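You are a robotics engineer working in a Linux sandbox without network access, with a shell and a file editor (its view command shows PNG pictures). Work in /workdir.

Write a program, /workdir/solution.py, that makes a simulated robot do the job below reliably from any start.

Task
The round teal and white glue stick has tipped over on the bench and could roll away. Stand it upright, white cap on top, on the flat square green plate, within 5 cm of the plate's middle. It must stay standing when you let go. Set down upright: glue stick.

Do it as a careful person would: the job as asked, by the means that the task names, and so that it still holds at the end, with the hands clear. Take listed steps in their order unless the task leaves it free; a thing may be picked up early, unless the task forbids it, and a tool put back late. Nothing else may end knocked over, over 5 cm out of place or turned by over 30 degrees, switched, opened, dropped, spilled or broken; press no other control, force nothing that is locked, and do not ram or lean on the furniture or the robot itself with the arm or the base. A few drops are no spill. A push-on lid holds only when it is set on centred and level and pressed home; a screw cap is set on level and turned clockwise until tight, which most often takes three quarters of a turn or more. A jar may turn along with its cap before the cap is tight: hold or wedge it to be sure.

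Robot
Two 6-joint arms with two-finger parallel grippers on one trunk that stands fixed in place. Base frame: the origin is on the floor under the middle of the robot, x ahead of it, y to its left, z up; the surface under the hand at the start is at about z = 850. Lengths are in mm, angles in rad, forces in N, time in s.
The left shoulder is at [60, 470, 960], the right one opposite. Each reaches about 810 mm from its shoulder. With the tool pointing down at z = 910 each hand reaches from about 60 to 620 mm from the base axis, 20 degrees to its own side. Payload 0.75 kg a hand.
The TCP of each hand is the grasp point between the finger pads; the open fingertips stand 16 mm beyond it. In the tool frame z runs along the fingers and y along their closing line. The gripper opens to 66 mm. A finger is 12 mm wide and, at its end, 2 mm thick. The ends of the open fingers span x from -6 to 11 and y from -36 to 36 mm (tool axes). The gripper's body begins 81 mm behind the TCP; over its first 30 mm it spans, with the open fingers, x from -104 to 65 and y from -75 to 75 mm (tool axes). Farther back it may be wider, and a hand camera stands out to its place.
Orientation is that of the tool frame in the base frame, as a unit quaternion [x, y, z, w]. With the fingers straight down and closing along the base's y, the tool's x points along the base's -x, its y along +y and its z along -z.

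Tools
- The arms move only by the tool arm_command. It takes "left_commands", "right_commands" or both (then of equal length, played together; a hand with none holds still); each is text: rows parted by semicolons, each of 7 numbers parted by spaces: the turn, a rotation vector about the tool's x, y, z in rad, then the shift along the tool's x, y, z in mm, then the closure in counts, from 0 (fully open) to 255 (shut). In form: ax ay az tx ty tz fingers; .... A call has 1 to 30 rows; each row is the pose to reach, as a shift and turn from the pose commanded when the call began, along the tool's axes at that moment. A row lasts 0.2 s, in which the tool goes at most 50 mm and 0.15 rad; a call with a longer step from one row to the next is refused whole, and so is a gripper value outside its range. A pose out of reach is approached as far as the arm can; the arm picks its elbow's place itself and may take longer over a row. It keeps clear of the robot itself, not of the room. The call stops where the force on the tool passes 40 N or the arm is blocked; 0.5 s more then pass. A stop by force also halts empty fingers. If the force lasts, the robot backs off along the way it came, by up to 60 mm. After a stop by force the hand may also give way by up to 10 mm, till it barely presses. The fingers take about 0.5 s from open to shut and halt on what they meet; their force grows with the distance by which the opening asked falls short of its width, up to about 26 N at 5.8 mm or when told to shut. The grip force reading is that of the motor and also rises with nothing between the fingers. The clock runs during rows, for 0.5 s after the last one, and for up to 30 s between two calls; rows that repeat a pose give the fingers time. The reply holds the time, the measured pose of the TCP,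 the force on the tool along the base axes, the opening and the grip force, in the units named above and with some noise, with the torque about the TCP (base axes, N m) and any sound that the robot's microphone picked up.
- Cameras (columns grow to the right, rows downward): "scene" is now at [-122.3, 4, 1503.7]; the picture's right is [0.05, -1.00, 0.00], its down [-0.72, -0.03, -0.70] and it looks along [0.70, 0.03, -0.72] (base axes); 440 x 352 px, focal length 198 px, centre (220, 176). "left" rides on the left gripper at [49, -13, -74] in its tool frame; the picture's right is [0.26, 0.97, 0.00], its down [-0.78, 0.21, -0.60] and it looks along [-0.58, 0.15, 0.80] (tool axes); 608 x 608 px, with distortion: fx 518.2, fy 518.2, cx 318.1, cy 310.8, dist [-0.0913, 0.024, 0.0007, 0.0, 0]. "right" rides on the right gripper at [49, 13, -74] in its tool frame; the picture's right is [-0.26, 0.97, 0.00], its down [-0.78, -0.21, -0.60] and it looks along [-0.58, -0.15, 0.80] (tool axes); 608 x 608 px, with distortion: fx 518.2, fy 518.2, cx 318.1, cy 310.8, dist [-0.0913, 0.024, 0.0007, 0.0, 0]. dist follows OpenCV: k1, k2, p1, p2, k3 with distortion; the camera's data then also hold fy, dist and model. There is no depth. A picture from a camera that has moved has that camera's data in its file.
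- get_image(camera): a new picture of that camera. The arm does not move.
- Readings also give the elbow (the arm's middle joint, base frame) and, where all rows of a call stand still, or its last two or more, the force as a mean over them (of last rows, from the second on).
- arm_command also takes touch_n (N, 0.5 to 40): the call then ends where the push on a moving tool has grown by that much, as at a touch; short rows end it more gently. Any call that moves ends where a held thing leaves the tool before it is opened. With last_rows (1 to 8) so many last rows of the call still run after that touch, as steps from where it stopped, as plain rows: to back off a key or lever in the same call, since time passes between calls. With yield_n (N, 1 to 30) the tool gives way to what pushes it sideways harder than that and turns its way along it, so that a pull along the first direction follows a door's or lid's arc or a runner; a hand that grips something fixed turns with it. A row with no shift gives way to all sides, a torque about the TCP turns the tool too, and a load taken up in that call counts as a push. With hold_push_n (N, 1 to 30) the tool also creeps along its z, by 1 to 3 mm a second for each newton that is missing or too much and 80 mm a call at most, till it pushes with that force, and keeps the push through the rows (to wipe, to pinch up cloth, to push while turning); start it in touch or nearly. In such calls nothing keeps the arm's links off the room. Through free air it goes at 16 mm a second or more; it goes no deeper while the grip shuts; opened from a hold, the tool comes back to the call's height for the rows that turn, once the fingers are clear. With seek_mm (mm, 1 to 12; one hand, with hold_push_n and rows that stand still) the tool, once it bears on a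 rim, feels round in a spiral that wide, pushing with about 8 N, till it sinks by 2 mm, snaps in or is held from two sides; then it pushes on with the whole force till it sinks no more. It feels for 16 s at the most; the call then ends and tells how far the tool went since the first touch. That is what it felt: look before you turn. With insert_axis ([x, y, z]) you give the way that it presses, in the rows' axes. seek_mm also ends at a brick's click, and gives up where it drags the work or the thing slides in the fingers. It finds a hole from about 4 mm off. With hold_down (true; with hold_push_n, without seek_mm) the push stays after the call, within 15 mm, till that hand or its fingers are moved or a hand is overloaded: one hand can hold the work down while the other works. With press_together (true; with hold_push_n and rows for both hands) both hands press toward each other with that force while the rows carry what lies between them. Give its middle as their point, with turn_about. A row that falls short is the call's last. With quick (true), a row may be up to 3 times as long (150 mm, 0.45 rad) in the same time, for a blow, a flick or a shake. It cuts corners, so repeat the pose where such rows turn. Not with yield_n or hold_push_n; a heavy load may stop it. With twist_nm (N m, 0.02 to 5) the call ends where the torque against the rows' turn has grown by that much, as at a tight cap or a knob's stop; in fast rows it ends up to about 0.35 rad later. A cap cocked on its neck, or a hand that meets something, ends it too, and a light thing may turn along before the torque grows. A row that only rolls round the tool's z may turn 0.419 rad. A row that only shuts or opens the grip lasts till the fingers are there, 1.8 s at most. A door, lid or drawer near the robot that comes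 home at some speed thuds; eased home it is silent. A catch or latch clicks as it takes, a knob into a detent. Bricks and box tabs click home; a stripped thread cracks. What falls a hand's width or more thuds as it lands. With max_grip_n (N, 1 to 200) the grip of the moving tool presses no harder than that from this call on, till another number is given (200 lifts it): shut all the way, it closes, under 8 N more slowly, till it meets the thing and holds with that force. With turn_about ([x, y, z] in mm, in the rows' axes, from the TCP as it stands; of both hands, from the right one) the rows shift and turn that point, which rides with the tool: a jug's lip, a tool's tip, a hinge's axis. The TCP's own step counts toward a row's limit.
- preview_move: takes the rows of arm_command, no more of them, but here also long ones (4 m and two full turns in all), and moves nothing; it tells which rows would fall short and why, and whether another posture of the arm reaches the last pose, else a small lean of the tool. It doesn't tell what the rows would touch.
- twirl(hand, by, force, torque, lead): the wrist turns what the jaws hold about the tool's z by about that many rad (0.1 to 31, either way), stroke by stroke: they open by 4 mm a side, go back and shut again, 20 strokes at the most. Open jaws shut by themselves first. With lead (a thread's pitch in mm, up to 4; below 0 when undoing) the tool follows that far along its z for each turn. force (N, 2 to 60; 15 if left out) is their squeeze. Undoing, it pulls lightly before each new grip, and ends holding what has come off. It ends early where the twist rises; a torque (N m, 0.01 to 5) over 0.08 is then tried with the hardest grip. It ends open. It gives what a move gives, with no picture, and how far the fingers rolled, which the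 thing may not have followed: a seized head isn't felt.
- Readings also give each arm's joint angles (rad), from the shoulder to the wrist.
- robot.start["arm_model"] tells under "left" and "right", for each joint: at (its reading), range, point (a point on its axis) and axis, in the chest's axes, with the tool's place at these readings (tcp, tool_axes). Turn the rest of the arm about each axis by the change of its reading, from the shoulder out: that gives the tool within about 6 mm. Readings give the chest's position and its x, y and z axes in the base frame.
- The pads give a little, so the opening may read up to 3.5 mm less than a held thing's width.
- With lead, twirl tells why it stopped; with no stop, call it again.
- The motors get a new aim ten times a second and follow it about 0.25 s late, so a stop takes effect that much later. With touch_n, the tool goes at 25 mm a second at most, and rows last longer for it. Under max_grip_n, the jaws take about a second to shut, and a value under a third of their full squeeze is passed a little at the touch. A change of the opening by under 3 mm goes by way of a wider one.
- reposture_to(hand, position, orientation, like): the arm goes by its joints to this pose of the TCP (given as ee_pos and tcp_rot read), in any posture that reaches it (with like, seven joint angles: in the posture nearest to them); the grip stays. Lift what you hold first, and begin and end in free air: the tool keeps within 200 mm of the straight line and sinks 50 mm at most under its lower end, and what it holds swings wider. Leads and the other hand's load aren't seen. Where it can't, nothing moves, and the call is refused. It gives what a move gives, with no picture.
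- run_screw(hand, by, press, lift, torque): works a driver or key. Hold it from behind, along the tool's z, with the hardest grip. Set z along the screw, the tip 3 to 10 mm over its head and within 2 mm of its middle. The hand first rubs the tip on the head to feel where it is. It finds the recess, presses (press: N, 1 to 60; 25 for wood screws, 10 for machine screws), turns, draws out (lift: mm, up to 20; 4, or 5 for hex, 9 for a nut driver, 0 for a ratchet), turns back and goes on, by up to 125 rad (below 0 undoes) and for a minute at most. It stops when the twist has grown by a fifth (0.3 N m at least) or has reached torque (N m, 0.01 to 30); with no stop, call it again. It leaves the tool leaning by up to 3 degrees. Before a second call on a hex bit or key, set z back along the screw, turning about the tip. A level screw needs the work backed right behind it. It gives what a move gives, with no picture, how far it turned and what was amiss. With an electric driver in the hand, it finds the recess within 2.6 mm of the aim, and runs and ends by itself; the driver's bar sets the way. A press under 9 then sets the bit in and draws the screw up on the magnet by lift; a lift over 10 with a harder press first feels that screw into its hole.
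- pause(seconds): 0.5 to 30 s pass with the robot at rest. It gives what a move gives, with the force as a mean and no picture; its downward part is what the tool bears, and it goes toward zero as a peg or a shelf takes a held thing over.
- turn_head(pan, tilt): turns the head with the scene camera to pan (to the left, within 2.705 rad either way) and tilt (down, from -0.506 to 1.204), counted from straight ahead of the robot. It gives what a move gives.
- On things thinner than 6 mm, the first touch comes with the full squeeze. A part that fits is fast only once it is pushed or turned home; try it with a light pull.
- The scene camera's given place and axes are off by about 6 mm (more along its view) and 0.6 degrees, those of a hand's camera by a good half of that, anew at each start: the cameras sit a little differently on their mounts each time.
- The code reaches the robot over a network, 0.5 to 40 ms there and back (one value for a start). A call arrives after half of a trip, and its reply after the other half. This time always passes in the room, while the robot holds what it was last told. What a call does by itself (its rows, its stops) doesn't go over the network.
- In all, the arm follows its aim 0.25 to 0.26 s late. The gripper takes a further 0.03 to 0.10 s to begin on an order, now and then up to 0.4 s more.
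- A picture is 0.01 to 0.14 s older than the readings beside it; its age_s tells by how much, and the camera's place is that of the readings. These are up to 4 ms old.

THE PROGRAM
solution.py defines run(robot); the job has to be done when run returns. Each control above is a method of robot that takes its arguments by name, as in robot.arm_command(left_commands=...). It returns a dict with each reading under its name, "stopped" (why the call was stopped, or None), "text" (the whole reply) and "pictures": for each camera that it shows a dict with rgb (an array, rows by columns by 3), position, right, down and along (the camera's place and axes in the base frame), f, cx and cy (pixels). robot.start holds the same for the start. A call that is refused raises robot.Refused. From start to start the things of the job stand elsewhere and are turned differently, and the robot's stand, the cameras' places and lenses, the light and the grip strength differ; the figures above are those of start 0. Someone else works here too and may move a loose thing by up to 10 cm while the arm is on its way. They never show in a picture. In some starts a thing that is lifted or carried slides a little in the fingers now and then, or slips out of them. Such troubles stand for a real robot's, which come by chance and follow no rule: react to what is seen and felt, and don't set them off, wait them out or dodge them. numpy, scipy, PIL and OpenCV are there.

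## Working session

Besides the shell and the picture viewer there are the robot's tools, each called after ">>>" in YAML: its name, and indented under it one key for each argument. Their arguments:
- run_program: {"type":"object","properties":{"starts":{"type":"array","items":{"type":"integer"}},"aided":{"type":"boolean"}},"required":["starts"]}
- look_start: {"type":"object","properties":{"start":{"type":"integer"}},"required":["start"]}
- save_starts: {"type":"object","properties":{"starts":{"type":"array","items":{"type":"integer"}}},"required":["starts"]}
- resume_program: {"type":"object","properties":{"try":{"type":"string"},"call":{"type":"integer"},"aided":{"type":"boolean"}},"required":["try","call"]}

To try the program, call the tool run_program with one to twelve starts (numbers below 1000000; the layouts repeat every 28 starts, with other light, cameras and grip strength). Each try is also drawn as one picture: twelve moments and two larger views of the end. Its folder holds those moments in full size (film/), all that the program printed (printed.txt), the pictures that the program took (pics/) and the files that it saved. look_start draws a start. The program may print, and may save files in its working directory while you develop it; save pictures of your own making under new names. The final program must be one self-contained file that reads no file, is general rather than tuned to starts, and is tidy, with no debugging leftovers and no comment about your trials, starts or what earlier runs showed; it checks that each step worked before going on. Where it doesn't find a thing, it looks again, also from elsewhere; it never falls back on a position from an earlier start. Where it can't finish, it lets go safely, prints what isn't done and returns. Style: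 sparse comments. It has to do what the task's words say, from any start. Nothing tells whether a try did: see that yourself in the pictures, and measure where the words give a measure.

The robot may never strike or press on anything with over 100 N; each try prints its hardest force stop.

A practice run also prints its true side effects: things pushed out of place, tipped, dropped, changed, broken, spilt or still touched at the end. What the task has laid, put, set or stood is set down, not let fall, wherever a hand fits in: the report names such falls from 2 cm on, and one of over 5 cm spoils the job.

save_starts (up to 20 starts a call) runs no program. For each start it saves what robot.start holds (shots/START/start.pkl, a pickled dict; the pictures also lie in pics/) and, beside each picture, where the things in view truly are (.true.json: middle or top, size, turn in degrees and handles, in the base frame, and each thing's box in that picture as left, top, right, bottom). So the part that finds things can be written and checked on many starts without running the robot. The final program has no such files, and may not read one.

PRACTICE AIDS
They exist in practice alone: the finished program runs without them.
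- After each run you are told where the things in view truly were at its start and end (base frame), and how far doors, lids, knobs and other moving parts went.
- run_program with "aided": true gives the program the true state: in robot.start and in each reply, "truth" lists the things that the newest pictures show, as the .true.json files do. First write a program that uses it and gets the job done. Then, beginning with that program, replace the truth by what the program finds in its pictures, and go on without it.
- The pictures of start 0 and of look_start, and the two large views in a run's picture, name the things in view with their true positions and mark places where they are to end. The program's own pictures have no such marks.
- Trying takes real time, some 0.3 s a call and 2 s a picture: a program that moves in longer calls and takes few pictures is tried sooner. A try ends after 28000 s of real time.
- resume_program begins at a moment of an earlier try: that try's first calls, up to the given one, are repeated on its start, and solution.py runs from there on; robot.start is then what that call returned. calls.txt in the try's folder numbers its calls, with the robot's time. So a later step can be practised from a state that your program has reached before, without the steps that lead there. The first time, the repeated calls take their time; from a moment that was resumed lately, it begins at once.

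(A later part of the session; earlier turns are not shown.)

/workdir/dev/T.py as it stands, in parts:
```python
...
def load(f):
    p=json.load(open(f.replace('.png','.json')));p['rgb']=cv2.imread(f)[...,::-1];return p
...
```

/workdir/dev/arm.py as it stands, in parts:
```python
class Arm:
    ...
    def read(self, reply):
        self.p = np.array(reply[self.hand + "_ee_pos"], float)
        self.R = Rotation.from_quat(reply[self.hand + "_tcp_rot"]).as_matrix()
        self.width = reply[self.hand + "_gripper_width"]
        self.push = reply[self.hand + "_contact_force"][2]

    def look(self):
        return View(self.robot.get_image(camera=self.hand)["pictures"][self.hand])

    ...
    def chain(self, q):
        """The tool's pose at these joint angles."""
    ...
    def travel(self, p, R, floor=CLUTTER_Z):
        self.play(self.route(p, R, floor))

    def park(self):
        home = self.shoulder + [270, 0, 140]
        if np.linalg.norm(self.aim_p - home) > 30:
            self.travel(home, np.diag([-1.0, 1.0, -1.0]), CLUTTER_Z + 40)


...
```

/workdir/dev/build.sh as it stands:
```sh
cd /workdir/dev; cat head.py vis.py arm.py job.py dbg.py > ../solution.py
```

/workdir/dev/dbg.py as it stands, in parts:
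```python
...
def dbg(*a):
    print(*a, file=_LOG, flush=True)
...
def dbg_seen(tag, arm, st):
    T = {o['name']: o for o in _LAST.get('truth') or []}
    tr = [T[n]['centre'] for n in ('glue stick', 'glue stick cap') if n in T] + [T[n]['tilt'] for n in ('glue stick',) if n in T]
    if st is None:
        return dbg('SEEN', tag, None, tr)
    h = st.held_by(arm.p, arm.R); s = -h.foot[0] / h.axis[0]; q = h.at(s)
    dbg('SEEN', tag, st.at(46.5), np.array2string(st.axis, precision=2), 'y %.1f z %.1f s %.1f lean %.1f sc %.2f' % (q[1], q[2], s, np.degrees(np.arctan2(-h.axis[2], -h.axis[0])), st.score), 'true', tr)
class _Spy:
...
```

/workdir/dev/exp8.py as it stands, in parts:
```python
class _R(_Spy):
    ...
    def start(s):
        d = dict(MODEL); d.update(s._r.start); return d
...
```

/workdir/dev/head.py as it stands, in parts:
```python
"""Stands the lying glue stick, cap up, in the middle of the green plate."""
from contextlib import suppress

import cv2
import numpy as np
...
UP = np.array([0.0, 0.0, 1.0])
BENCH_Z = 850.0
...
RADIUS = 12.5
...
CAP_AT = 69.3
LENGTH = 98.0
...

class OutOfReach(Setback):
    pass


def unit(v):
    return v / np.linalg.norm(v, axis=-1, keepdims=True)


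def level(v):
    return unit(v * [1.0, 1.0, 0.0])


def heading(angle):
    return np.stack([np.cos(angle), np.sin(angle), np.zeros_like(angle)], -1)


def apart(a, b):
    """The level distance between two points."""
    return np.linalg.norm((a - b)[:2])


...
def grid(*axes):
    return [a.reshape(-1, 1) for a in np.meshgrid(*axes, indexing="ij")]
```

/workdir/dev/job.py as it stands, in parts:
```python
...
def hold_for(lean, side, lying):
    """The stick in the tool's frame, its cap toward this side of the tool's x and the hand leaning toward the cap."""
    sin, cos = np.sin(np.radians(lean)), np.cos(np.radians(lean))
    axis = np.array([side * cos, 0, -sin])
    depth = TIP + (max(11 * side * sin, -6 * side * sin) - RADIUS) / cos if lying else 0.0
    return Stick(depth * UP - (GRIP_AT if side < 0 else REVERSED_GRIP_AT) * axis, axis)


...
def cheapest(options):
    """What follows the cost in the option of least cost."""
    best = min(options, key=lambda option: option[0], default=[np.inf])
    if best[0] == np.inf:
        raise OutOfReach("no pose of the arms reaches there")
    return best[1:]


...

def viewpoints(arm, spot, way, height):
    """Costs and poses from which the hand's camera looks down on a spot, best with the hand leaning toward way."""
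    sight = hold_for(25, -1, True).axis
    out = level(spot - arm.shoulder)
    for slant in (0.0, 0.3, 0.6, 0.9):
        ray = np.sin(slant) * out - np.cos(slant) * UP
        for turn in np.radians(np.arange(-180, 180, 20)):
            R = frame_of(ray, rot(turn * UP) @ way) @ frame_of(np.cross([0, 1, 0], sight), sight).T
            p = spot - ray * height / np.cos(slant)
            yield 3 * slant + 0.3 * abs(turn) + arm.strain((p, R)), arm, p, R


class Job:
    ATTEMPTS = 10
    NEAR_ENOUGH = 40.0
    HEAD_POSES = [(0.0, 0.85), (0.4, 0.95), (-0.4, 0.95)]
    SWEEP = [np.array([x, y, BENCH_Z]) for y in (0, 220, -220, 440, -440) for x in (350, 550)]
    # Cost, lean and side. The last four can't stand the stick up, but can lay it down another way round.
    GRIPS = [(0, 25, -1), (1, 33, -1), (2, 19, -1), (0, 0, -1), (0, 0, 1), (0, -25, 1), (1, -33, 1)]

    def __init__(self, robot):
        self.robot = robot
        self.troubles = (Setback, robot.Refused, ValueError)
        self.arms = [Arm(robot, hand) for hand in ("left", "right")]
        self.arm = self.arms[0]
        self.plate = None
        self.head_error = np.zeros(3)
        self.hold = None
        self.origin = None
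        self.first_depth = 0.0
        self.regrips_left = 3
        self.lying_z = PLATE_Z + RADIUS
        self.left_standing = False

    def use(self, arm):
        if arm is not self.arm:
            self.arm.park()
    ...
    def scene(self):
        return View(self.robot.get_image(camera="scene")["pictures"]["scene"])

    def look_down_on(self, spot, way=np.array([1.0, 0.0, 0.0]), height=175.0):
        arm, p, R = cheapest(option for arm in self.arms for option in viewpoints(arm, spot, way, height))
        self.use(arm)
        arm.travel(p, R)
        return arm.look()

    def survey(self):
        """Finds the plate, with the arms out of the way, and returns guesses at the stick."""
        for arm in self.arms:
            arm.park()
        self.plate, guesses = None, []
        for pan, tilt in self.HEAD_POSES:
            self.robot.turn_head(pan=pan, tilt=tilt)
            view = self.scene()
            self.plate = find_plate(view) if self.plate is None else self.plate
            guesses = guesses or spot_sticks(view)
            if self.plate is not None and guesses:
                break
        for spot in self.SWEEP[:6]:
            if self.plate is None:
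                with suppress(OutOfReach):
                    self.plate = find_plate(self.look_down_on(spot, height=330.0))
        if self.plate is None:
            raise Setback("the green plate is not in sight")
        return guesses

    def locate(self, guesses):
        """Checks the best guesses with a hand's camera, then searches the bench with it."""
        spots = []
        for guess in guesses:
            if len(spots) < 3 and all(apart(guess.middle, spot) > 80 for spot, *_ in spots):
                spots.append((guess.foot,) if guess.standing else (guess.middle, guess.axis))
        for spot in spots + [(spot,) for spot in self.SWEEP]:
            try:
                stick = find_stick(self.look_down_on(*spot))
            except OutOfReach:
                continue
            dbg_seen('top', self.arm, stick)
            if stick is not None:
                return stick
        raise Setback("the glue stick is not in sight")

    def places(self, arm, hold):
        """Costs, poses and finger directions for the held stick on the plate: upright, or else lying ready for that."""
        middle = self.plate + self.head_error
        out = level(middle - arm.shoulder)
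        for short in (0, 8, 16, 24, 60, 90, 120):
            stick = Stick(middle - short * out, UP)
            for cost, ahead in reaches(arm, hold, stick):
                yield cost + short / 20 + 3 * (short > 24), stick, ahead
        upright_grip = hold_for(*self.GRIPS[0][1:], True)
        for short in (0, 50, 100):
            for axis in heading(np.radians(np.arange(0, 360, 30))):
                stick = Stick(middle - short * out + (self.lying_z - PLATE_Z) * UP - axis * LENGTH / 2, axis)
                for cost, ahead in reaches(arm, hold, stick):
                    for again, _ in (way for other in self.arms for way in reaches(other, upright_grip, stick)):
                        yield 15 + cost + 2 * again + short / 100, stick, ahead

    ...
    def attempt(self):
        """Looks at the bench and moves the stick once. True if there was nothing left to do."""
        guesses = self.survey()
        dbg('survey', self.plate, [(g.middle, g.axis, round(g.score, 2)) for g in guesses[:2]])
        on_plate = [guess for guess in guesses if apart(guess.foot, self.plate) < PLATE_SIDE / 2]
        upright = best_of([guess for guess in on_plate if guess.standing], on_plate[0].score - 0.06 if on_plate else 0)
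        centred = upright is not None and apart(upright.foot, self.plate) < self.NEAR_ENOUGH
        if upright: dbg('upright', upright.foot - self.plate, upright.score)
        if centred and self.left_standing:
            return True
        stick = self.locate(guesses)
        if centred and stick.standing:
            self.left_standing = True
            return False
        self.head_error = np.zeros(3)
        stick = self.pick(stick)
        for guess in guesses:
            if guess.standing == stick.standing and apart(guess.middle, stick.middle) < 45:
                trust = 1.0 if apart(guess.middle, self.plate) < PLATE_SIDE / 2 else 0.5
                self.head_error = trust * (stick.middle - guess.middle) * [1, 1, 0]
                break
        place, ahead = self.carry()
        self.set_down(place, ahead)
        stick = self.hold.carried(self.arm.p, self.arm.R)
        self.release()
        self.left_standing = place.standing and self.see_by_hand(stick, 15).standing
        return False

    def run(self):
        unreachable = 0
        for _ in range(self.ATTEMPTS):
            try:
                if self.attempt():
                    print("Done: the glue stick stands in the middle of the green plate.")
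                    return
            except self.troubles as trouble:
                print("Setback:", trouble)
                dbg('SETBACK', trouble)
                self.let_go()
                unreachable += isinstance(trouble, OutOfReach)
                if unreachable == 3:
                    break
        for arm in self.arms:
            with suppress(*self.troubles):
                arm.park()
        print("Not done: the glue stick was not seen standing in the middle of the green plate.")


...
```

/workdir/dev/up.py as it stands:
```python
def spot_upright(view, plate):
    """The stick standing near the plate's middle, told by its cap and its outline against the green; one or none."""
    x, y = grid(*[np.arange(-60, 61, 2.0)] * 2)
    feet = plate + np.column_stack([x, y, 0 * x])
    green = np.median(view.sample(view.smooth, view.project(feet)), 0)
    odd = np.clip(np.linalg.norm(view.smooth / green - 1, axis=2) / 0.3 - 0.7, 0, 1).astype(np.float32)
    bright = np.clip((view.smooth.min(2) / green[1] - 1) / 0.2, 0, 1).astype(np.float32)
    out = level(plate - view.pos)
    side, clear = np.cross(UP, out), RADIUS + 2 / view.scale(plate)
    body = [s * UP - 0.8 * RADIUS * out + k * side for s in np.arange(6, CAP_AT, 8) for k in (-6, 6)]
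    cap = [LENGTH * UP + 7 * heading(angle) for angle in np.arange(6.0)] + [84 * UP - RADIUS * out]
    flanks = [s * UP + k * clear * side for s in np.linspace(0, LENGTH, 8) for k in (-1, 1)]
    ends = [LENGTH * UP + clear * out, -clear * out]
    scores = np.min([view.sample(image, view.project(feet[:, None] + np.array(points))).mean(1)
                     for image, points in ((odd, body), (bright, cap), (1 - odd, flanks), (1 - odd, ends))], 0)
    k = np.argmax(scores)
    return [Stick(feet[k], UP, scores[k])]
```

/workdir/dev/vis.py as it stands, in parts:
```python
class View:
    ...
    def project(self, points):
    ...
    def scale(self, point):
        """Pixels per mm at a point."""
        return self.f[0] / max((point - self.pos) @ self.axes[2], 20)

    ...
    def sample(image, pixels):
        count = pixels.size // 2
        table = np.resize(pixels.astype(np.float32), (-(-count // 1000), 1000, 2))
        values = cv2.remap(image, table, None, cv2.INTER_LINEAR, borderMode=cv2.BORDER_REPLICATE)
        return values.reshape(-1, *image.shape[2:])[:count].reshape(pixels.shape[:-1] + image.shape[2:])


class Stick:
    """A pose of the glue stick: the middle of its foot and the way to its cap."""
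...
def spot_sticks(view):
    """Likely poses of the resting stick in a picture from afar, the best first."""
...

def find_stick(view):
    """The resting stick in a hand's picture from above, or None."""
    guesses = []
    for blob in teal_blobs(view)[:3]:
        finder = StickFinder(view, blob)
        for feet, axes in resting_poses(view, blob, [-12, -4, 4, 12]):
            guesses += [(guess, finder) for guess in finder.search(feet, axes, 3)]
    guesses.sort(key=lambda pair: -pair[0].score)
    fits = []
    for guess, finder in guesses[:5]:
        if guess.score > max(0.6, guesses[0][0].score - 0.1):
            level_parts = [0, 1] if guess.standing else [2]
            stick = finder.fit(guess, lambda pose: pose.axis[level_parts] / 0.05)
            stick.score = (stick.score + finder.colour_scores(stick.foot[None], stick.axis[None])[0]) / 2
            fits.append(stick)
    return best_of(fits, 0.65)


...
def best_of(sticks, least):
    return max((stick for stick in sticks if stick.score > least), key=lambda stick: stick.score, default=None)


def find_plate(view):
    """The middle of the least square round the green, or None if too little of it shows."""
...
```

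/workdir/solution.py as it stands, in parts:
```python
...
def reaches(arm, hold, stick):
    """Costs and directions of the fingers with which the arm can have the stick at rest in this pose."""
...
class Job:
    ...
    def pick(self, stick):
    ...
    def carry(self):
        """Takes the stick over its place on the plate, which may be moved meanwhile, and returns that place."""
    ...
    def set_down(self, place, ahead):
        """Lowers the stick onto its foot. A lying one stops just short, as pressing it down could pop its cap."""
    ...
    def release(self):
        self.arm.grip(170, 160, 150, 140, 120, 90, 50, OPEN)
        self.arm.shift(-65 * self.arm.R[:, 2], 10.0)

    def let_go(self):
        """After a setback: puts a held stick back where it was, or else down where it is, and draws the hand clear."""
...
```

```bash
cd /workdir/dev; cp head.py old/head_v5.py; cp vis.py old/vis_v5.py; cp arm.py old/arm_v5.py; cp job.py old/job_v5.py; python3 - <<'E'
import re
def sub(f,a,b):
    s=open(f).read();assert s.count(a)==1,(f,a,s.count(a));open(f,'w').write(s.replace(a,b))
sub('head.py','''class OutOfReach(Setback):
    pass
''','''class OutOfReach(Setback):
    pass


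class OutOfSight(Setback):
    pass
''')
sub('head.py','from contextlib import suppress\n','from contextlib import suppress\nfrom itertools import chain\n')
sub('vis.py','''def find_stick(view):
''','''def spot_upright(view, plate):
    """The stick standing near the plate's middle, or None. It goes by the outline, as the label can hide the teal."""
    x, y = grid(*[np.arange(-60, 61, 2.0)] * 2)
    feet = plate + np.column_stack([x, y, 0 * x])
    green = np.median(view.sample(view.smooth, view.project(feet)), 0)
    other = np.clip(np.linalg.norm(view.smooth / green - 1, axis=2) / 0.3 - 0.7, 0, 1).astype(np.float32)
    bright = np.clip((view.smooth.min(2) / green[1] - 1) / 0.2, 0, 1).astype(np.float32)
    out = level(plate - view.pos)
    side, clear = np.cross(UP, out), RADIUS + 2 / view.scale(plate)
    body = [s * UP - 0.8 * RADIUS * out + k * side for s in np.arange(6, CAP_AT, 8) for k in (-6, 6)]
    cap = [LENGTH * UP + 7 * heading(angle) for angle in np.arange(6.0)] + [84 * UP - RADIUS * out]
    flanks = [s * UP + k * clear * side for s in np.linspace(0, LENGTH, 8) for k in (-1, 1)]
    ends = [LENGTH * UP + clear * out, -clear * out]
    scores = np.min([view.sample(image, view.project(feet[:, None] + np.array(points))).mean(1)
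                     for image, points in ((other, body), (bright, cap), (1 - other, flanks), (1 - other, ends))], 0)
    return best_of([Stick(feet[np.argmax(scores)], UP, scores.max())], 0.66)


def find_stick(view):
''')
sub('job.py','''def viewpoints(arm, spot, way, height):
    """Costs and poses from which the hand's camera looks down on a spot, best with the hand leaning toward way."""
    sight = hold_for(25, -1, True).axis
    out = level(spot - arm.shoulder)
    for slant in (0.0, 0.3, 0.6, 0.9):
''','''def viewpoints(arm, guess, height):
    """Costs and poses from which the hand's camera looks down on a guess; aslant if it stands, to see past its cap."""
    sight = hold_for(25, -1, True).axis
    out = level(guess.middle - arm.shoulder)
    way = out if guess.standing else guess.axis
    for slant in (0.6, 0.9) if guess.standing else (0.0, 0.3, 0.6, 0.9):
''')
sub('job.py','p = spot - ray * height','p = guess.middle - ray * height')
sub('job.py','''    SWEEP = [np.array([x, y, BENCH_Z]) for y in (0, 220, -220, 440, -440) for x in (350, 550)]
''','''    SWEEP = np.array([[x, y, BENCH_Z] for y in (0, 220, 440, -220, -440) for x in (300, 500)])
''')
sub('job.py','''        self.left_standing = False

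    def use(''','''        self.left_standing = False
        self.sweeps = 0

    def use(''')
sub('job.py','''    def look_down_on(self, spot, way=np.array([1.0, 0.0, 0.0]), height=175.0):
        arm, p, R = cheapest(option for arm in self.arms for option in viewpoints(arm, spot, way, height))
        self.use(arm)
        arm.travel(p, R)
        return arm.look()
''','''    def look_down_on(self, guess, height):
        arm, p, R = cheapest(option for arm in self.arms for option in viewpoints(arm, guess, height))
        self.use(arm)
        arm.travel(p, R)
        return arm.look()

    def sweep(self, find):
        """What find sees in the pictures of a hand held high over the bench, at other places than the last time."""
        shift = self.sweeps % 2 * np.array([-60, 110, 0])
        self.sweeps += 1
        for spot in self.SWEEP + shift:
            with suppress(OutOfReach):
                found = find(self.look_down_on(Stick(spot, heading(0.0)), 310.0))
                if found is not None:
                    yield found
''')
s=open('job.py').read()
a=s.index('    def survey(');b=s.index('    def places(')
print(s[a:b])
s=s[:a]+'''    def survey(self):
        """Finds the plate, with the arms out of the way, and returns guesses at the stick, the best first."""
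        for arm in self.arms:
            arm.park()
        self.plate, guesses = None, []
        for pan, tilt in self.HEAD_POSES:
            self.robot.turn_head(pan=pan, tilt=tilt)
            view = self.scene()
            self.plate = find_plate(view) if self.plate is None else self.plate
            guesses = guesses or spot_sticks(view)
            if self.plate is not None:
                upright = spot_upright(view, self.plate)
                if upright or guesses:
                    return [upright] + guesses if upright else guesses
        if self.plate is None:
            self.plate = next(self.sweep(find_plate), None)
        if self.plate is None:
            raise OutOfSight("the green plate is not in sight")
        return guesses

    def locate(self, guesses):
        """Checks the best guesses from near by with a hand's camera, then searches the bench with it."""
        likely = []
        for guess in guesses:
            if len(likely) < 3 and all(apart(guess.middle, other.middle) > 80 for other in likely):
                likely.append(guess)
        for guess in chain(likely, self.sweep(find_stick)):
            with suppress(OutOfReach):
                stick = find_stick(self.look_down_on(guess, 175.0))
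                dbg_seen('top', self.arm, stick)
                if stick is not None:
                    return stick
        raise OutOfSight("the glue stick is not in sight")

'''+s[b:]
a=s.index('        on_plate = [guess');b=s.index('        if centred and self.left_standing')
print(s[a:b])
s=s[:a]+'''        centred = any(best.standing and apart(best.foot, self.plate) < self.NEAR_ENOUGH for best in guesses[:1])
'''+s[b:]
s=s.replace('''        unreachable = 0
''','''        dead_ends = 0
''').replace('unreachable += isinstance(trouble, OutOfReach)','dead_ends += isinstance(trouble, (OutOfReach, OutOfSight))').replace('if unreachable == 3','if dead_ends == 3')
open('job.py','w').write(s)
E
sed -n '/def attempt/,$p' job.py; cat dbg.py; cat mkexp11.py
```

```text
    def survey(self):
        """Finds the plate, with the arms out of the way, and returns guesses at the stick."""
        for arm in self.arms:
            arm.park()
        self.plate, guesses = None, []
        for pan, tilt in self.HEAD_POSES:
            self.robot.turn_head(pan=pan, tilt=tilt)
            view = self.scene()
            self.plate = find_plate(view) if self.plate is None else self.plate
            guesses = guesses or spot_sticks(view)
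            if self.plate is not None and guesses:
                break
        for spot in self.SWEEP[:6]:
            if self.plate is None:
                with suppress(OutOfReach):
                    self.plate = find_plate(self.look_down_on(spot, height=330.0))
        if self.plate is None:
            raise Setback("the green plate is not in sight")
        return guesses

    def locate(self, guesses):
        """Checks the best guesses with a hand's camera, then searches the bench with it."""
        spots = []
        for guess in guesses:
            if len(spots) < 3 and all(apart(guess.middle, spot) > 80 for spot, *_ in spots):
                spots.append((guess.foot,) if guess.standing else (guess.middle, guess.axis))
        for spot in spots + [(spot,) for spot in self.SWEEP]:
            try:
                stick = find_stick(self.look_down_on(*spot))
            except OutOfReach:
                continue
            dbg_seen('top', self.arm, stick)
            if stick is not None:
                return stick
        raise Setback("the glue stick is not in sight")


        on_plate = [guess for guess in guesses if apart(guess.foot, self.plate) < PLATE_SIDE / 2]
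        upright = best_of([guess for guess in on_plate if guess.standing], on_plate[0].score - 0.06 if on_plate else 0)
        centred = upright is not None and apart(upright.foot, self.plate) < self.NEAR_ENOUGH
        if upright: dbg('upright', upright.foot - self.plate, upright.score)

    def attempt(self):
        """Looks at the bench and moves the stick once. True if there was nothing left to do."""
        guesses = self.survey()
        dbg('survey', self.plate, [(g.middle, g.axis, round(g.score, 2)) for g in guesses[:2]])
        centred = any(best.standing and apart(best.foot, self.plate) < self.NEAR_ENOUGH for best in guesses[:1])
        if centred and self.left_standing:
            return True
        stick = self.locate(guesses)
        if centred and stick.standing:
            self.left_standing = True
            return False
        self.head_error = np.zeros(3)
        stick = self.pick(stick)
        for guess in guesses:
            if guess.standing == stick.standing and apart(guess.middle, stick.middle) < 45:
                trust = 1.0 if apart(guess.middle, self.plate) < PLATE_SIDE / 2 else 0.5
                self.head_error = trust * (stick.middle - guess.middle) * [1, 1, 0]
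                break
        place, ahead = self.carry()
        self.set_down(place, ahead)
        stick = self.hold.carried(self.arm.p, self.arm.R)
        self.release()
        self.left_standing = place.standing and self.see_by_hand(stick, 15).standing
        return False

    def run(self):
        dead_ends = 0
        for _ in range(self.ATTEMPTS):
            try:
                if self.attempt():
                    print("Done: the glue stick stands in the middle of the green plate.")
                    return
            except self.troubles as trouble:
                print("Setback:", trouble)
                dbg('SETBACK', trouble)
                self.let_go()
                dead_ends += isinstance(trouble, (OutOfReach, OutOfSight))
                if dead_ends == 3:
                    break
        for arm in self.arms:
            with suppress(*self.troubles):
                arm.park()
        print("Not done: the glue stick was not seen standing in the middle of the green plate.")


def run(robot):
    Job(robot).run()

np.set_printoptions(precision=1, suppress=True, linewidth=200)
_LAST = {}
_LOG = open('log.txt', 'w')
def dbg(*a):
    print(*a, file=_LOG, flush=True)
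def dbg_move(arm, r):
    dbg('   t', r['time'], arm.hand[0], arm.p, 'err', arm.p - arm.aim_p, np.degrees(rotvec(arm.R @ arm.aim_R.T)), 'F', np.array(r[arm.hand + '_contact_force']), 'w', arm.width,
        'q', np.array2string(np.array(r[arm.hand + '_joint angles'])[arm.JOINTS], precision=2), (r['stopped'] or '')[:75], [l for l in r['text'].split('\n') if 'heard' in l or 'short by' in l])
def dbg_seen(tag, arm, st):
    T = {o['name']: o for o in _LAST.get('truth') or []}
    tr = [T[n]['centre'] for n in ('glue stick', 'glue stick cap') if n in T] + [T[n]['tilt'] for n in ('glue stick',) if n in T]
    if st is None:
        return dbg('SEEN', tag, None, tr)
    h = st.held_by(arm.p, arm.R); s = -h.foot[0] / h.axis[0]; q = h.at(s)
    dbg('SEEN', tag, st.at(46.5), np.array2string(st.axis, precision=2), 'y %.1f z %.1f s %.1f lean %.1f sc %.2f' % (q[1], q[2], s, np.degrees(np.arctan2(-h.axis[2], -h.axis[0])), st.score), 'true', tr)
class _Spy:
    def __init__(s, r): s._r = r
    def __getattr__(s, n): return getattr(s._r, n)
    def get_image(s, **k):
        r = s._r.get_image(**k); _LAST.update(r); return r
_run = run
def run(robot):
    _run(_Spy(robot))
import pickle,sys
cases = eval(sys.argv[1])
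keys = {tuple(round(v) for v in pickle.load(open(f'../shots/{i}/start.pkl','rb'))['left_ee_pos']): c for i, c in cases.items()}
print('CASES =', repr(keys))
print('''
def run(robot):
    p0 = np.array(robot.start['left_ee_pos'])
    case = CASES[min(CASES, key=lambda k: np.linalg.norm(p0 - k))]
    print('forced', case)
    J = Job(_Spy(robot))
    if case[0] == 'back':
        def carry_along(rows):
            del J.carry_along
            J.arm.play(rows[:case[1]]); J.check_hold()
            dbg('=== SETUP DONE')
            raise Setback('forced put-back')
        J.carry_along = carry_along
    else:
        def places(arm, hold):
            ax = heading(np.radians(float(case[3])))
            st = Stick(np.array([case[1], case[2], J.lying_z]) - ax * LENGTH / 2, ax)
            for cost, ahead in reaches(arm, hold, st):
                yield cost, st, ahead
        J.pick(J.locate(J.survey()))
        J.places = places
        try:
            J.set_down(*J.carry()); J.release()
        except Setback as e:
            print('setup failed', e); J.let_go()
        del J.places
        dbg('=== SETUP DONE')
    J.run()
''')
```

```bash
cd /workdir/dev; cat > mkexp12.py <<'E'
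import pickle,sys
cases = eval(sys.argv[1])
keys = {tuple(round(v) for v in pickle.load(open(f'../shots/{i}/start.pkl','rb'))['left_ee_pos']): c for i, c in cases.items()}
print('CASES =', repr(keys))
print('''
def run(robot):
    global spot_sticks, find_plate
    p0 = np.array(robot.start['left_ee_pos'])
    case = CASES[min(CASES, key=lambda k: np.linalg.norm(p0 - k))]
    print('forced', case)
    J = Job(_Spy(robot))
    if case[0] == 'blind':
        spot_sticks = lambda view: []
        J.sweeps = case[1]
    elif case[0] == 'noplate':
        fp = find_plate
        def find_plate(view):
            return None if view.f[0] < 300 and J.origin is None else fp(view)
    else:
        def places(arm, hold):
            spot = J.plate + [case[1], case[2], 0]
            if case[0] == 'stand':
                st = Stick(spot, UP)
            else:
                ax = level(spot - [-122, 0, 0])
                st = Stick(spot * [1, 1, 0] + J.lying_z * UP - ax * LENGTH / 2, ax)
            for cost, ahead in reaches(arm, hold, st):
                yield cost, st, ahead
        stick = J.locate(J.survey())
        J.places = places
        try:
            J.pick(stick)
            J.set_down(*J.carry()); J.release()
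        except Setback as e:
            print('setup failed', e); J.let_go()
        del J.places
        dbg('=== SETUP DONE')
    J.run()
''')
E
sh build.sh; python3 mkexp12.py "{1:('blind',0),3:('blind',1),10:('blind',0),21:('noplate',),0:('stand',-60,-60),2:('stand',-20,90),5:('stand',40,-70),9:('lie',0,0)}" >> ../solution.py; python3 -c "import ast;ast.parse(open('../solution.py').read())"
```

```text
(no output)
```

>>> run_program:
  starts: [1,3,10,21,0,2,5,9]

```text
start 1: the program ran to its end; ended at 126 s after 118 calls; force stops 0; side effects: none; picture: runs/038_start1/film.png
truly, at the start (base frame, mm): glue stick middle [424.0, 320.0, 863.0], turned 33.0 degrees; smooth build plate middle [371.0, -92.0, 851.0], turned 93.0 degrees; glue stick cap middle [404.0, 351.0, 863.0], turned 33.0 degrees; funnel middle [277.0, 238.0, 912.0], turned -89.0 degrees; resin bracket middle [545.0, 390.0, 870.0], turned -114.0 degrees; cured resin cover middle [530.0, 220.0, 858.0], turned -101.0 degrees; steel drip tray middle [585.0, 480.0, 860.0], turned -90.0 degrees; resin knob middle [625.0, 480.0, 871.0], turned -78.0 degrees; resin gear middle [545.0, 570.0, 867.0], turned -90.0 degrees; sanding block middle [670.0, 200.0, 865.0], turned -90.0 degrees; scrap tub middle [650.0, -180.0, 880.0], turned -90.0 degrees; printed rook middle [795.0, 170.0, 963.0], turned -90.0 degrees; clean build platform middle [795.0, 420.0, 895.0], turned -90.0 degrees; sponge middle [670.0, -20.0, 866.0]; top drawer unit drawer middle [387.0, 280.0, 650.0], slid to 0.0 (shut 0.0, open 375.0)
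truly, at the end (base frame, mm): glue stick middle [372.0, -98.0, 898.0], turned -52.0 degrees; smooth build plate middle [371.0, -92.0, 851.0], turned 93.0 degrees; funnel middle [277.0, 238.0, 912.0], turned -89.0 degrees; resin bracket middle [545.0, 390.0, 870.0], turned -114.0 degrees; resin gear middle [545.0, 570.0, 867.0], turned -90.0 degrees; steel drip tray middle [585.0, 480.0, 860.0], turned -90.0 degrees; microfibre cloth middle [602.0, -432.0, 853.0], its own corners [[482.0, -309.0, 853.0], [477.0, -543.0, 854.0], [714.0, -550.0, 853.0], [719.0, -316.0, 853.0]], 100% lying open; resin knob middle [625.0, 480.0, 871.0], turned -78.0 degrees; worn build platform middle [570.0, -680.0, 895.0], turned -90.0 degrees; cured resin cover middle [530.0, 220.0, 858.0], turned -101.0 degrees; glue stick cap middle [372.0, -98.0, 935.0], turned -52.0 degrees
truly, parts that move: top drawer unit drawer slides from 0 (shut) to 375 (open) mm: 0 at the start, 0 to 0 on the way, 0 at the end
forced ('blind', 0)
Setback: the glue stick slid toward the fingertips
Done: the glue stick stands in the middle of the green plate.

start 3: the program ran to its end; ended at 75 s after 75 calls; force stops 0; side effects: none; picture: runs/038_start3/film.png
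truly, at the start (base frame, mm): glue stick middle [524.0, 320.0, 863.0], turned 33.0 degrees; smooth build plate middle [486.0, -91.0, 851.0], turned -76.0 degrees; funnel middle [377.0, 238.0, 912.0], turned -89.0 degrees; glue stick cap middle [504.0, 351.0, 863.0], turned 33.0 degrees; cured resin cover middle [630.0, 220.0, 858.0], turned -101.0 degrees
truly, at the end (base frame, mm): glue stick middle [475.0, -87.0, 898.0], turned -46.0 degrees; smooth build plate middle [486.0, -91.0, 851.0], turned -76.0 degrees; funnel middle [377.0, 238.0, 912.0], turned -89.0 degrees; resin bracket middle [645.0, 390.0, 870.0], turned -114.0 degrees; resin gear middle [645.0, 570.0, 867.0], turned -90.0 degrees; steel drip tray middle [685.0, 480.0, 860.0], turned -90.0 degrees; glue stick cap middle [475.0, -87.0, 935.0], turned -46.0 degrees; microfibre cloth middle [702.0, -432.0, 853.0], its own corners [[582.0, -309.0, 853.0], [577.0, -543.0, 854.0], [814.0, -550.0, 853.0], [819.0, -316.0, 853.0]], 100% lying open
truly, parts that move: top drawer unit drawer slides from 0 (shut) to 375 (open) mm: 0 at the start, 0 to 0 on the way, 0 at the end; second drawer unit drawer slides from 0 (shut) to 375 (open) mm: 0 at the start, 0 to 0 on the way, 0 at the end
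forced ('blind', 1)
Done: the glue stick stands in the middle of the green plate.

start 10: the program ran to its end; ended at 83 s after 84 calls; force stops 0; side effects: none; picture: runs/038_start10/film.png
truly, at the start (base frame, mm): glue stick middle [474.0, 220.0, 863.0], turned 33.0 degrees; smooth build plate middle [448.0, -139.0, 851.0], turned 2.0 degrees; funnel middle [327.0, 138.0, 912.0], turned -89.0 degrees; glue stick cap middle [454.0, 251.0, 863.0], turned 33.0 degrees; cured resin cover middle [580.0, 120.0, 858.0], turned -101.0 degrees; resin bracket middle [595.0, 290.0, 870.0], turned -114.0 degrees
truly, at the end (base frame, mm): glue stick middle [460.0, -155.0, 898.0], turned -49.0 degrees; smooth build plate middle [448.0, -139.0, 851.0], turned 2.0 degrees; resin gear middle [595.0, 470.0, 867.0], turned -90.0 degrees; glue stick cap middle [460.0, -155.0, 935.0], turned -49.0 degrees; funnel middle [327.0, 138.0, 912.0], turned -89.0 degrees; steel drip tray middle [635.0, 380.0, 860.0], turned -90.0 degrees; resin bracket middle [595.0, 290.0, 870.0], turned -114.0 degrees; microfibre cloth middle [652.0, -532.0, 853.0], its own corners [[532.0, -409.0, 853.0], [527.0, -643.0, 854.0], [764.0, -650.0, 853.0], [769.0, -416.0, 853.0]], 100% lying open; resin knob middle [675.0, 380.0, 871.0], turned -78.0 degrees
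truly, parts that move: top drawer unit drawer slides from 0 (shut) to 375 (open) mm: 0 at the start, 0 to 0 on the way, 0 at the end; second drawer unit drawer slides from 0 (shut) to 375 (open) mm: 0 at the start, 0 to 0 on the way, 0 at the end
forced ('blind', 0)
Done: the glue stick stands in the middle of the green plate.

start 21: the program ran to its end; ended at 139 s after 117 calls; force stops 0; side effects: none; picture: runs/038_start21/film.png
truly, at the start (base frame, mm): glue stick middle [424.0, 270.0, 863.0], turned 33.0 degrees; smooth build plate middle [336.0, -146.0, 851.0], turned -177.0 degrees; funnel middle [277.0, 188.0, 912.0], turned -89.0 degrees; glue stick cap middle [404.0, 301.0, 863.0], turned 33.0 degrees; cured resin cover middle [530.0, 170.0, 858.0], turned -101.0 degrees; resin bracket middle [545.0, 340.0, 870.0], turned -114.0 degrees; sanding block middle [670.0, 150.0, 865.0], turned -90.0 degrees; steel drip tray middle [585.0, 430.0, 860.0], turned -90.0 degrees
truly, at the end (base frame, mm): glue stick middle [307.0, -163.0, 898.0], turned -61.0 degrees; smooth build plate middle [336.0, -146.0, 851.0], turned -177.0 degrees; resin gear middle [545.0, 520.0, 867.0], turned -90.0 degrees; glue stick cap middle [307.0, -163.0, 935.0], turned -61.0 degrees; resin bracket middle [545.0, 340.0, 870.0], turned -114.0 degrees; funnel middle [277.0, 188.0, 912.0], turned -89.0 degrees; steel drip tray middle [585.0, 430.0, 860.0], turned -90.0 degrees; microfibre cloth middle [602.0, -482.0, 853.0], its own corners [[482.0, -359.0, 853.0], [477.0, -593.0, 854.0], [714.0, -600.0, 853.0], [719.0, -366.0, 853.0]], 100% lying open; resin knob middle [625.0, 430.0, 871.0], turned -78.0 degrees; worn build platform middle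 [570.0, -730.0, 895.0], turned -90.0 degrees; cured resin cover middle [530.0, 170.0, 858.0], turned -101.0 degrees; blow gun middle [670.0, 705.0, 863.0], turned -90.0 degrees
truly, parts that move: blow gun trigger turns from 0 (shut) to 12 (open) degrees: -0 at the start, -0 to -0 on the way, -0 at the end; top drawer unit drawer slides from 0 (shut) to 375 (open) mm: 0 at the start, 0 to 0 on the way, 0 at the end
forced ('noplate',)
Setback: the green plate is not in sight
Done: the glue stick stands in the middle of the green plate.

start 0: the program ran to its end; ended at 127 s after 113 calls; force stops 0; side effects: none; picture: runs/038_start0/film.png
truly, at the start (base frame, mm): glue stick middle [474.0, 320.0, 863.0], turned 33.0 degrees; smooth build plate middle [435.0, -125.0, 851.0], turned -97.0 degrees; funnel middle [327.0, 238.0, 912.0], turned -89.0 degrees; glue stick cap middle [454.0, 351.0, 863.0], turned 33.0 degrees; cured resin cover middle [580.0, 220.0, 858.0], turned -101.0 degrees
truly, at the end (base frame, mm): glue stick middle [434.0, -121.0, 898.0], turned -51.0 degrees; smooth build plate middle [435.0, -125.0, 851.0], turned -97.0 degrees; funnel middle [327.0, 238.0, 912.0], turned -89.0 degrees; resin bracket middle [595.0, 390.0, 870.0], turned -114.0 degrees; resin gear middle [595.0, 570.0, 867.0], turned -90.0 degrees; steel drip tray middle [635.0, 480.0, 860.0], turned -90.0 degrees; glue stick cap middle [434.0, -121.0, 935.0], turned -51.0 degrees; microfibre cloth middle [652.0, -432.0, 853.0], its own corners [[532.0, -309.0, 853.0], [527.0, -543.0, 854.0], [764.0, -550.0, 853.0], [769.0, -316.0, 853.0]], 100% lying open; resin knob middle [675.0, 480.0, 871.0], turned -78.0 degrees; worn build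 platform middle [620.0, -680.0, 895.0], turned -90.0 degrees; cured resin cover middle [580.0, 220.0, 858.0], turned -101.0 degrees
truly, parts that move: top drawer unit drawer slides from 0 (shut) to 375 (open) mm: 0 at the start, 0 to 0 on the way, 0 at the end; second drawer unit drawer slides from 0 (shut) to 375 (open) mm: 0 at the start, 0 to 0 on the way, 0 at the end
forced ('stand', -60, -60)
Done: the glue stick stands in the middle of the green plate.

start 2: the program ran to its end; ended at 116 s after 104 calls; force stops 0; side effects: none; picture: runs/038_start2/film.png
truly, at the start (base frame, mm): glue stick middle [474.0, 220.0, 863.0], turned 33.0 degrees; smooth build plate middle [411.0, -223.0, 851.0], turned 90.0 degrees; funnel middle [327.0, 138.0, 912.0], turned -89.0 degrees; glue stick cap middle [454.0, 251.0, 863.0], turned 33.0 degrees; cured resin cover middle [580.0, 120.0, 858.0], turned -101.0 degrees; resin bracket middle [595.0, 290.0, 870.0], turned -114.0 degrees
truly, at the end (base frame, mm): glue stick middle [414.0, -225.0, 898.0], turned -66.0 degrees; smooth build plate middle [411.0, -223.0, 851.0], turned 90.0 degrees; glue stick cap middle [414.0, -225.0, 935.0], turned -66.0 degrees; resin gear middle [595.0, 470.0, 867.0], turned -90.0 degrees; funnel middle [327.0, 138.0, 912.0], turned -89.0 degrees; steel drip tray middle [635.0, 380.0, 860.0], turned -90.0 degrees; resin bracket middle [595.0, 290.0, 870.0], turned -114.0 degrees; microfibre cloth middle [652.0, -532.0, 853.0], its own corners [[532.0, -409.0, 853.0], [527.0, -643.0, 854.0], [764.0, -650.0, 853.0], [769.0, -416.0, 853.0]], 100% lying open; resin knob middle [675.0, 380.0, 871.0], turned -78.0 degrees
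truly, parts that move: top drawer unit drawer slides from 0 (shut) to 375 (open) mm: 0 at the start, 0 to 0 on the way, 0 at the end; second drawer unit drawer slides from 0 (shut) to 375 (open) mm: 0 at the start, 0 to 0 on the way, 0 at the end
forced ('stand', -20, 90)
Done: the glue stick stands in the middle of the green plate.

start 5: the program ran to its end; ended at 82 s after 71 calls; force stops 0; side effects: none; picture: runs/038_start5/film.png
truly, at the start (base frame, mm): glue stick middle [424.0, 220.0, 863.0], turned 33.0 degrees; smooth build plate middle [391.0, -240.0, 851.0], turned -2.0 degrees; funnel middle [277.0, 138.0, 912.0], turned -89.0 degrees; glue stick cap middle [404.0, 251.0, 863.0], turned 33.0 degrees; cured resin cover middle [530.0, 120.0, 858.0], turned -101.0 degrees; resin bracket middle [545.0, 290.0, 870.0], turned -114.0 degrees
truly, at the end (base frame, mm): glue stick middle [401.0, -217.0, 898.0], turned -52.0 degrees; smooth build plate middle [391.0, -240.0, 851.0], turned -2.0 degrees; glue stick cap middle [401.0, -217.0, 935.0], turned -52.0 degrees; resin gear middle [545.0, 470.0, 867.0], turned -90.0 degrees; steel drip tray middle [585.0, 380.0, 860.0], turned -90.0 degrees; resin bracket middle [545.0, 290.0, 870.0], turned -114.0 degrees; microfibre cloth middle [602.0, -532.0, 853.0], its own corners [[482.0, -409.0, 853.0], [477.0, -643.0, 854.0], [714.0, -650.0, 853.0], [719.0, -416.0, 853.0]], 100% lying open; resin knob middle [625.0, 380.0, 871.0], turned -78.0 degrees; funnel middle [277.0, 138.0, 912.0], turned -89.0 degrees; blow gun middle [670.0, 655.0, 863.0], turned -90.0 degrees; scrap tub middle [650.0, -280.0, 880.0], turned -90.0 degrees; worn build platform middle [570.0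, -780.0, 895.0], turned -90.0 degrees
truly, parts that move: top drawer unit drawer slides from 0 (shut) to 375 (open) mm: 0 at the start, 0 to 0 on the way, 0 at the end
forced ('stand', 40, -70)
setup failed no pose of the arms reaches there
Done: the glue stick stands in the middle of the green plate.

start 9: the program ran to its end; ended at 79 s after 73 calls; force stops 0; side effects: none; picture: runs/038_start9/film.png
truly, at the start (base frame, mm): glue stick middle [474.0, 270.0, 863.0], turned 33.0 degrees; smooth build plate middle [462.0, -92.0, 851.0], turned 95.0 degrees; funnel middle [327.0, 188.0, 912.0], turned -89.0 degrees; glue stick cap middle [454.0, 301.0, 863.0], turned 33.0 degrees; cured resin cover middle [580.0, 170.0, 858.0], turned -101.0 degrees; resin bracket middle [595.0, 340.0, 870.0], turned -114.0 degrees
truly, at the end (base frame, mm): glue stick middle [445.0, -103.0, 898.0], turned -48.0 degrees; smooth build plate middle [462.0, -92.0, 851.0], turned 95.0 degrees; funnel middle [327.0, 188.0, 912.0], turned -89.0 degrees; resin gear middle [595.0, 520.0, 867.0], turned -90.0 degrees; resin bracket middle [595.0, 340.0, 870.0], turned -114.0 degrees; steel drip tray middle [635.0, 430.0, 860.0], turned -90.0 degrees; microfibre cloth middle [652.0, -482.0, 853.0], its own corners [[532.0, -359.0, 853.0], [527.0, -593.0, 854.0], [764.0, -600.0, 853.0], [769.0, -366.0, 853.0]], 100% lying open; resin knob middle [675.0, 430.0, 871.0], turned -78.0 degrees; glue stick cap middle [445.0, -103.0, 935.0], turned -48.0 degrees; worn build platform middle [620.0, -730.0, 895.0], turned -90.0 degrees
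truly, parts that move: top drawer unit drawer slides from 0 (shut) to 375 (open) mm: 0 at the start, 0 to 0 on the way, 0 at the end; second drawer unit drawer slides from 0 (shut) to 375 (open) mm: 0 at the start, 0 to 0 on the way, 0 at the end
forced ('lie', 0, 0)
setup failed no pose of the arms reaches there
Done: the glue stick stands in the middle of the green plate.
```

```bash
cd /workdir; md5sum solution.py; for s in 1 3 10 21 0 2; do echo "== $s"; grep -E "survey|SEEN top|SETUP|SETBACK|PLACE" runs/038_start$s/log.txt | cut -c1-230; done; ls runs/038_start21/pics/*.png | head -30 | xargs -n1 basename | tr '\n' ' '
```

```text
d9109e0e54da5f8bd016463ec0bb5885  solution.py
== 1
survey [ 366.  -101.8  852. ] []
SEEN top [429.6 320.5 859.2] [-0.53  0.85 -0.01] y -2.2 z 181.1 s -33.0 lean 23.8 sc 0.96 true []
PLACE [ 366.  -101.8  852. ] [0. 0. 1.] [ 0.7 -0.7  0. ] plate [ 366.  -101.8  852. ] [0. 0. 0.]
SETBACK the glue stick slid toward the fingertips
survey [ 365.3 -103.5  852. ] []
SEEN top [429.9 320.9 859.4] [-0.54  0.84 -0.01] y -8.9 z 182.3 s -37.9 lean 23.9 sc 0.96 true []
PLACE [ 365.3 -103.5  852. ] [0. 0. 1.] [ 0.7 -0.7  0. ] plate [ 365.3 -103.5  852. ] [0. 0. 0.]
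survey [ 365.8 -102.5  852. ] [(array([ 369.8, -108.5,  901. ]), array([0., 0., 1.]), np.float32(0.9))]
== 3
survey [490.1 -77.9 852. ] []
SEEN top [514.8 324.  860.7] [-0.52  0.85  0.02] y 9.2 z 205.4 s -40.0 lean 26.2 sc 0.96 true []
PLACE [490.1 -77.9 852. ] [0. 0. 1.] [ 0.8 -0.5  0. ] plate [490.1 -77.9 852. ] [0. 0. 0.]
survey [490.3 -77.8 852. ] [(array([474.3, -73.8, 901. ]), array([0., 0., 1.]), np.float32(0.9))]
== 10
survey [ 461.8 -139.9  852. ] []
SEEN top [474.2 213.7 869.8] [-0.55  0.83 -0.01] y -15.6 z 182.7 s -27.6 lean 24.4 sc 0.93 true []
PLACE [ 461.8 -139.9  852. ] [0. 0. 1.] [ 0.8 -0.6  0. ] plate [ 461.8 -139.9  852. ] [0. 0. 0.]
survey [ 461.3 -140.1  852. ] [(array([ 477.3, -158.1,  901. ]), array([0., 0., 1.]), np.float32(0.87))]
== 21
SETBACK the green plate is not in sight
survey [ 319.6 -152.8  852. ] [(array([421.4, 270.1, 862.5]), array([-0.5,  0.9,  0. ]), np.float64(0.89)), (array([419.8, 269.5, 862.5]), array([-0.5,  0.9,  0. ]), np.float64(0.89))]
SEEN top [418.4 253.4 864.1] [-0.58  0.82 -0.06] y 1.4 z 187.7 s -16.7 lean 21.5 sc 0.97 true []
PLACE [ 320.9 -150.2  852. ] [0. 0. 1.] [ 0.7 -0.7  0. ] plate [ 319.6 -152.8  852. ] [ 1.3  2.6 -0. ]
survey [ 327.5 -150.   852. ] [(array([ 303.5, -166. ,  901. ]), array([0., 0., 1.]), np.float32(0.86)), (array([ 299.4, -165.8,  901. ]), array([0., 0., 1.]), np.float64(0.68))]
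== 0
SEEN top [468.7 320.9 859.7] [-0.58  0.82  0.04] y -4.7 z 199.7 s -34.1 lean 27.4 sc 0.92 true []
PLACE [ 375.6 -181.6  852. ] [0. 0. 1.] [ 0.7 -0.7  0. ] plate [ 435.6 -121.6  852. ] [0. 0. 0.]
=== SETUP DONE
survey [ 436.5 -122.   852. ] [(array([ 376.5, -182. ,  901. ]), array([0., 0., 1.]), np.float32(0.88)), (array([ 371.6, -178.4,  901. ]), array([0., 0., 1.]), np.float64(0.85))]
SEEN top [ 359.8 -173.4  903.6] [ 0.06 -0.09  0.99] y 78.7 z 766.1 s -539.2 lean 81.4 sc 0.87 true []
PLACE [ 435.3 -123.6  852. ] [0. 0. 1.] [ 0.8 -0.6  0. ] plate [ 436.5 -122.   852. ] [-1.2 -1.7 -0. ]
survey [ 436.2 -121.5  852. ] [(array([ 428.2, -119.5,  901. ]), array([0., 0., 1.]), np.float32(0.87)), (array([ 434.7, -117.7,  901. ]), array([0., 0., 1.]), np.float64(0.85))]
== 2
SEEN top [471.4 221.9 862.1] [-0.54  0.84 -0.01] y 0.1 z 194.8 s -38.5 lean 24.3 sc 0.96 true []
PLACE [ 398.  -137.5  852. ] [0. 0. 1.] [ 0.8 -0.7  0. ] plate [ 418.  -227.5  852. ] [0. 0. 0.]
=== SETUP DONE
survey [ 414.8 -227.4  852. ] [(array([ 394.2, -143. ,  901. ]), array([0., 0., 1.]), np.float64(0.89)), (array([ 395.2, -144. ,  901. ]), array([0., 0., 1.]), np.float64(0.87))]
SEEN top [ 381.5 -147.7  897.5] [0.03 0.01 1.  ] y 14.5 z 602.3 s -368.4 lean 78.7 sc 0.86 true []
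PLACE [ 428.6 -228.6  852. ] [0. 0. 1.] [1.  0.2 0. ] plate [ 414.8 -227.4  852. ] [13.8 -1.2  0. ]
survey [ 414.8 -227.5  852. ] [(array([ 414.8, -229.5,  901. ]), array([0., 0., 1.]), np.float32(0.89)), (array([ 436. , -234.1,  862.5]), array([ 0.9, -0.4,  0. ]), np.float64(0.88))]
000_left.png 000_right.png 000_scene.png 005_scene.png 007_scene.png 009_scene.png 011_left.png 014_left.png 016_left.png 018_left.png 021_left.png 024_left.png 028_right.png 030_right.png 032_right.png 035_right.png 040_scene.png 042_scene.png 044_scene.png 046_left.png 048_left.png 051_left.png 053_left.png 056_left.png 058_left.png 062_right.png 066_left.png 069_left.png 071_left.png 089_left.png 
```

```bash
cd /workdir/dev; sh build.sh; python3 mkexp12.py "{1:('lie',0,0),22:('lie',0,10),21:('stand',30,-60),11:('stand',55,45)}" >> ../solution.py; python3 -c "import ast;ast.parse(open('../solution.py').read())"
```

```text
(no output)
```

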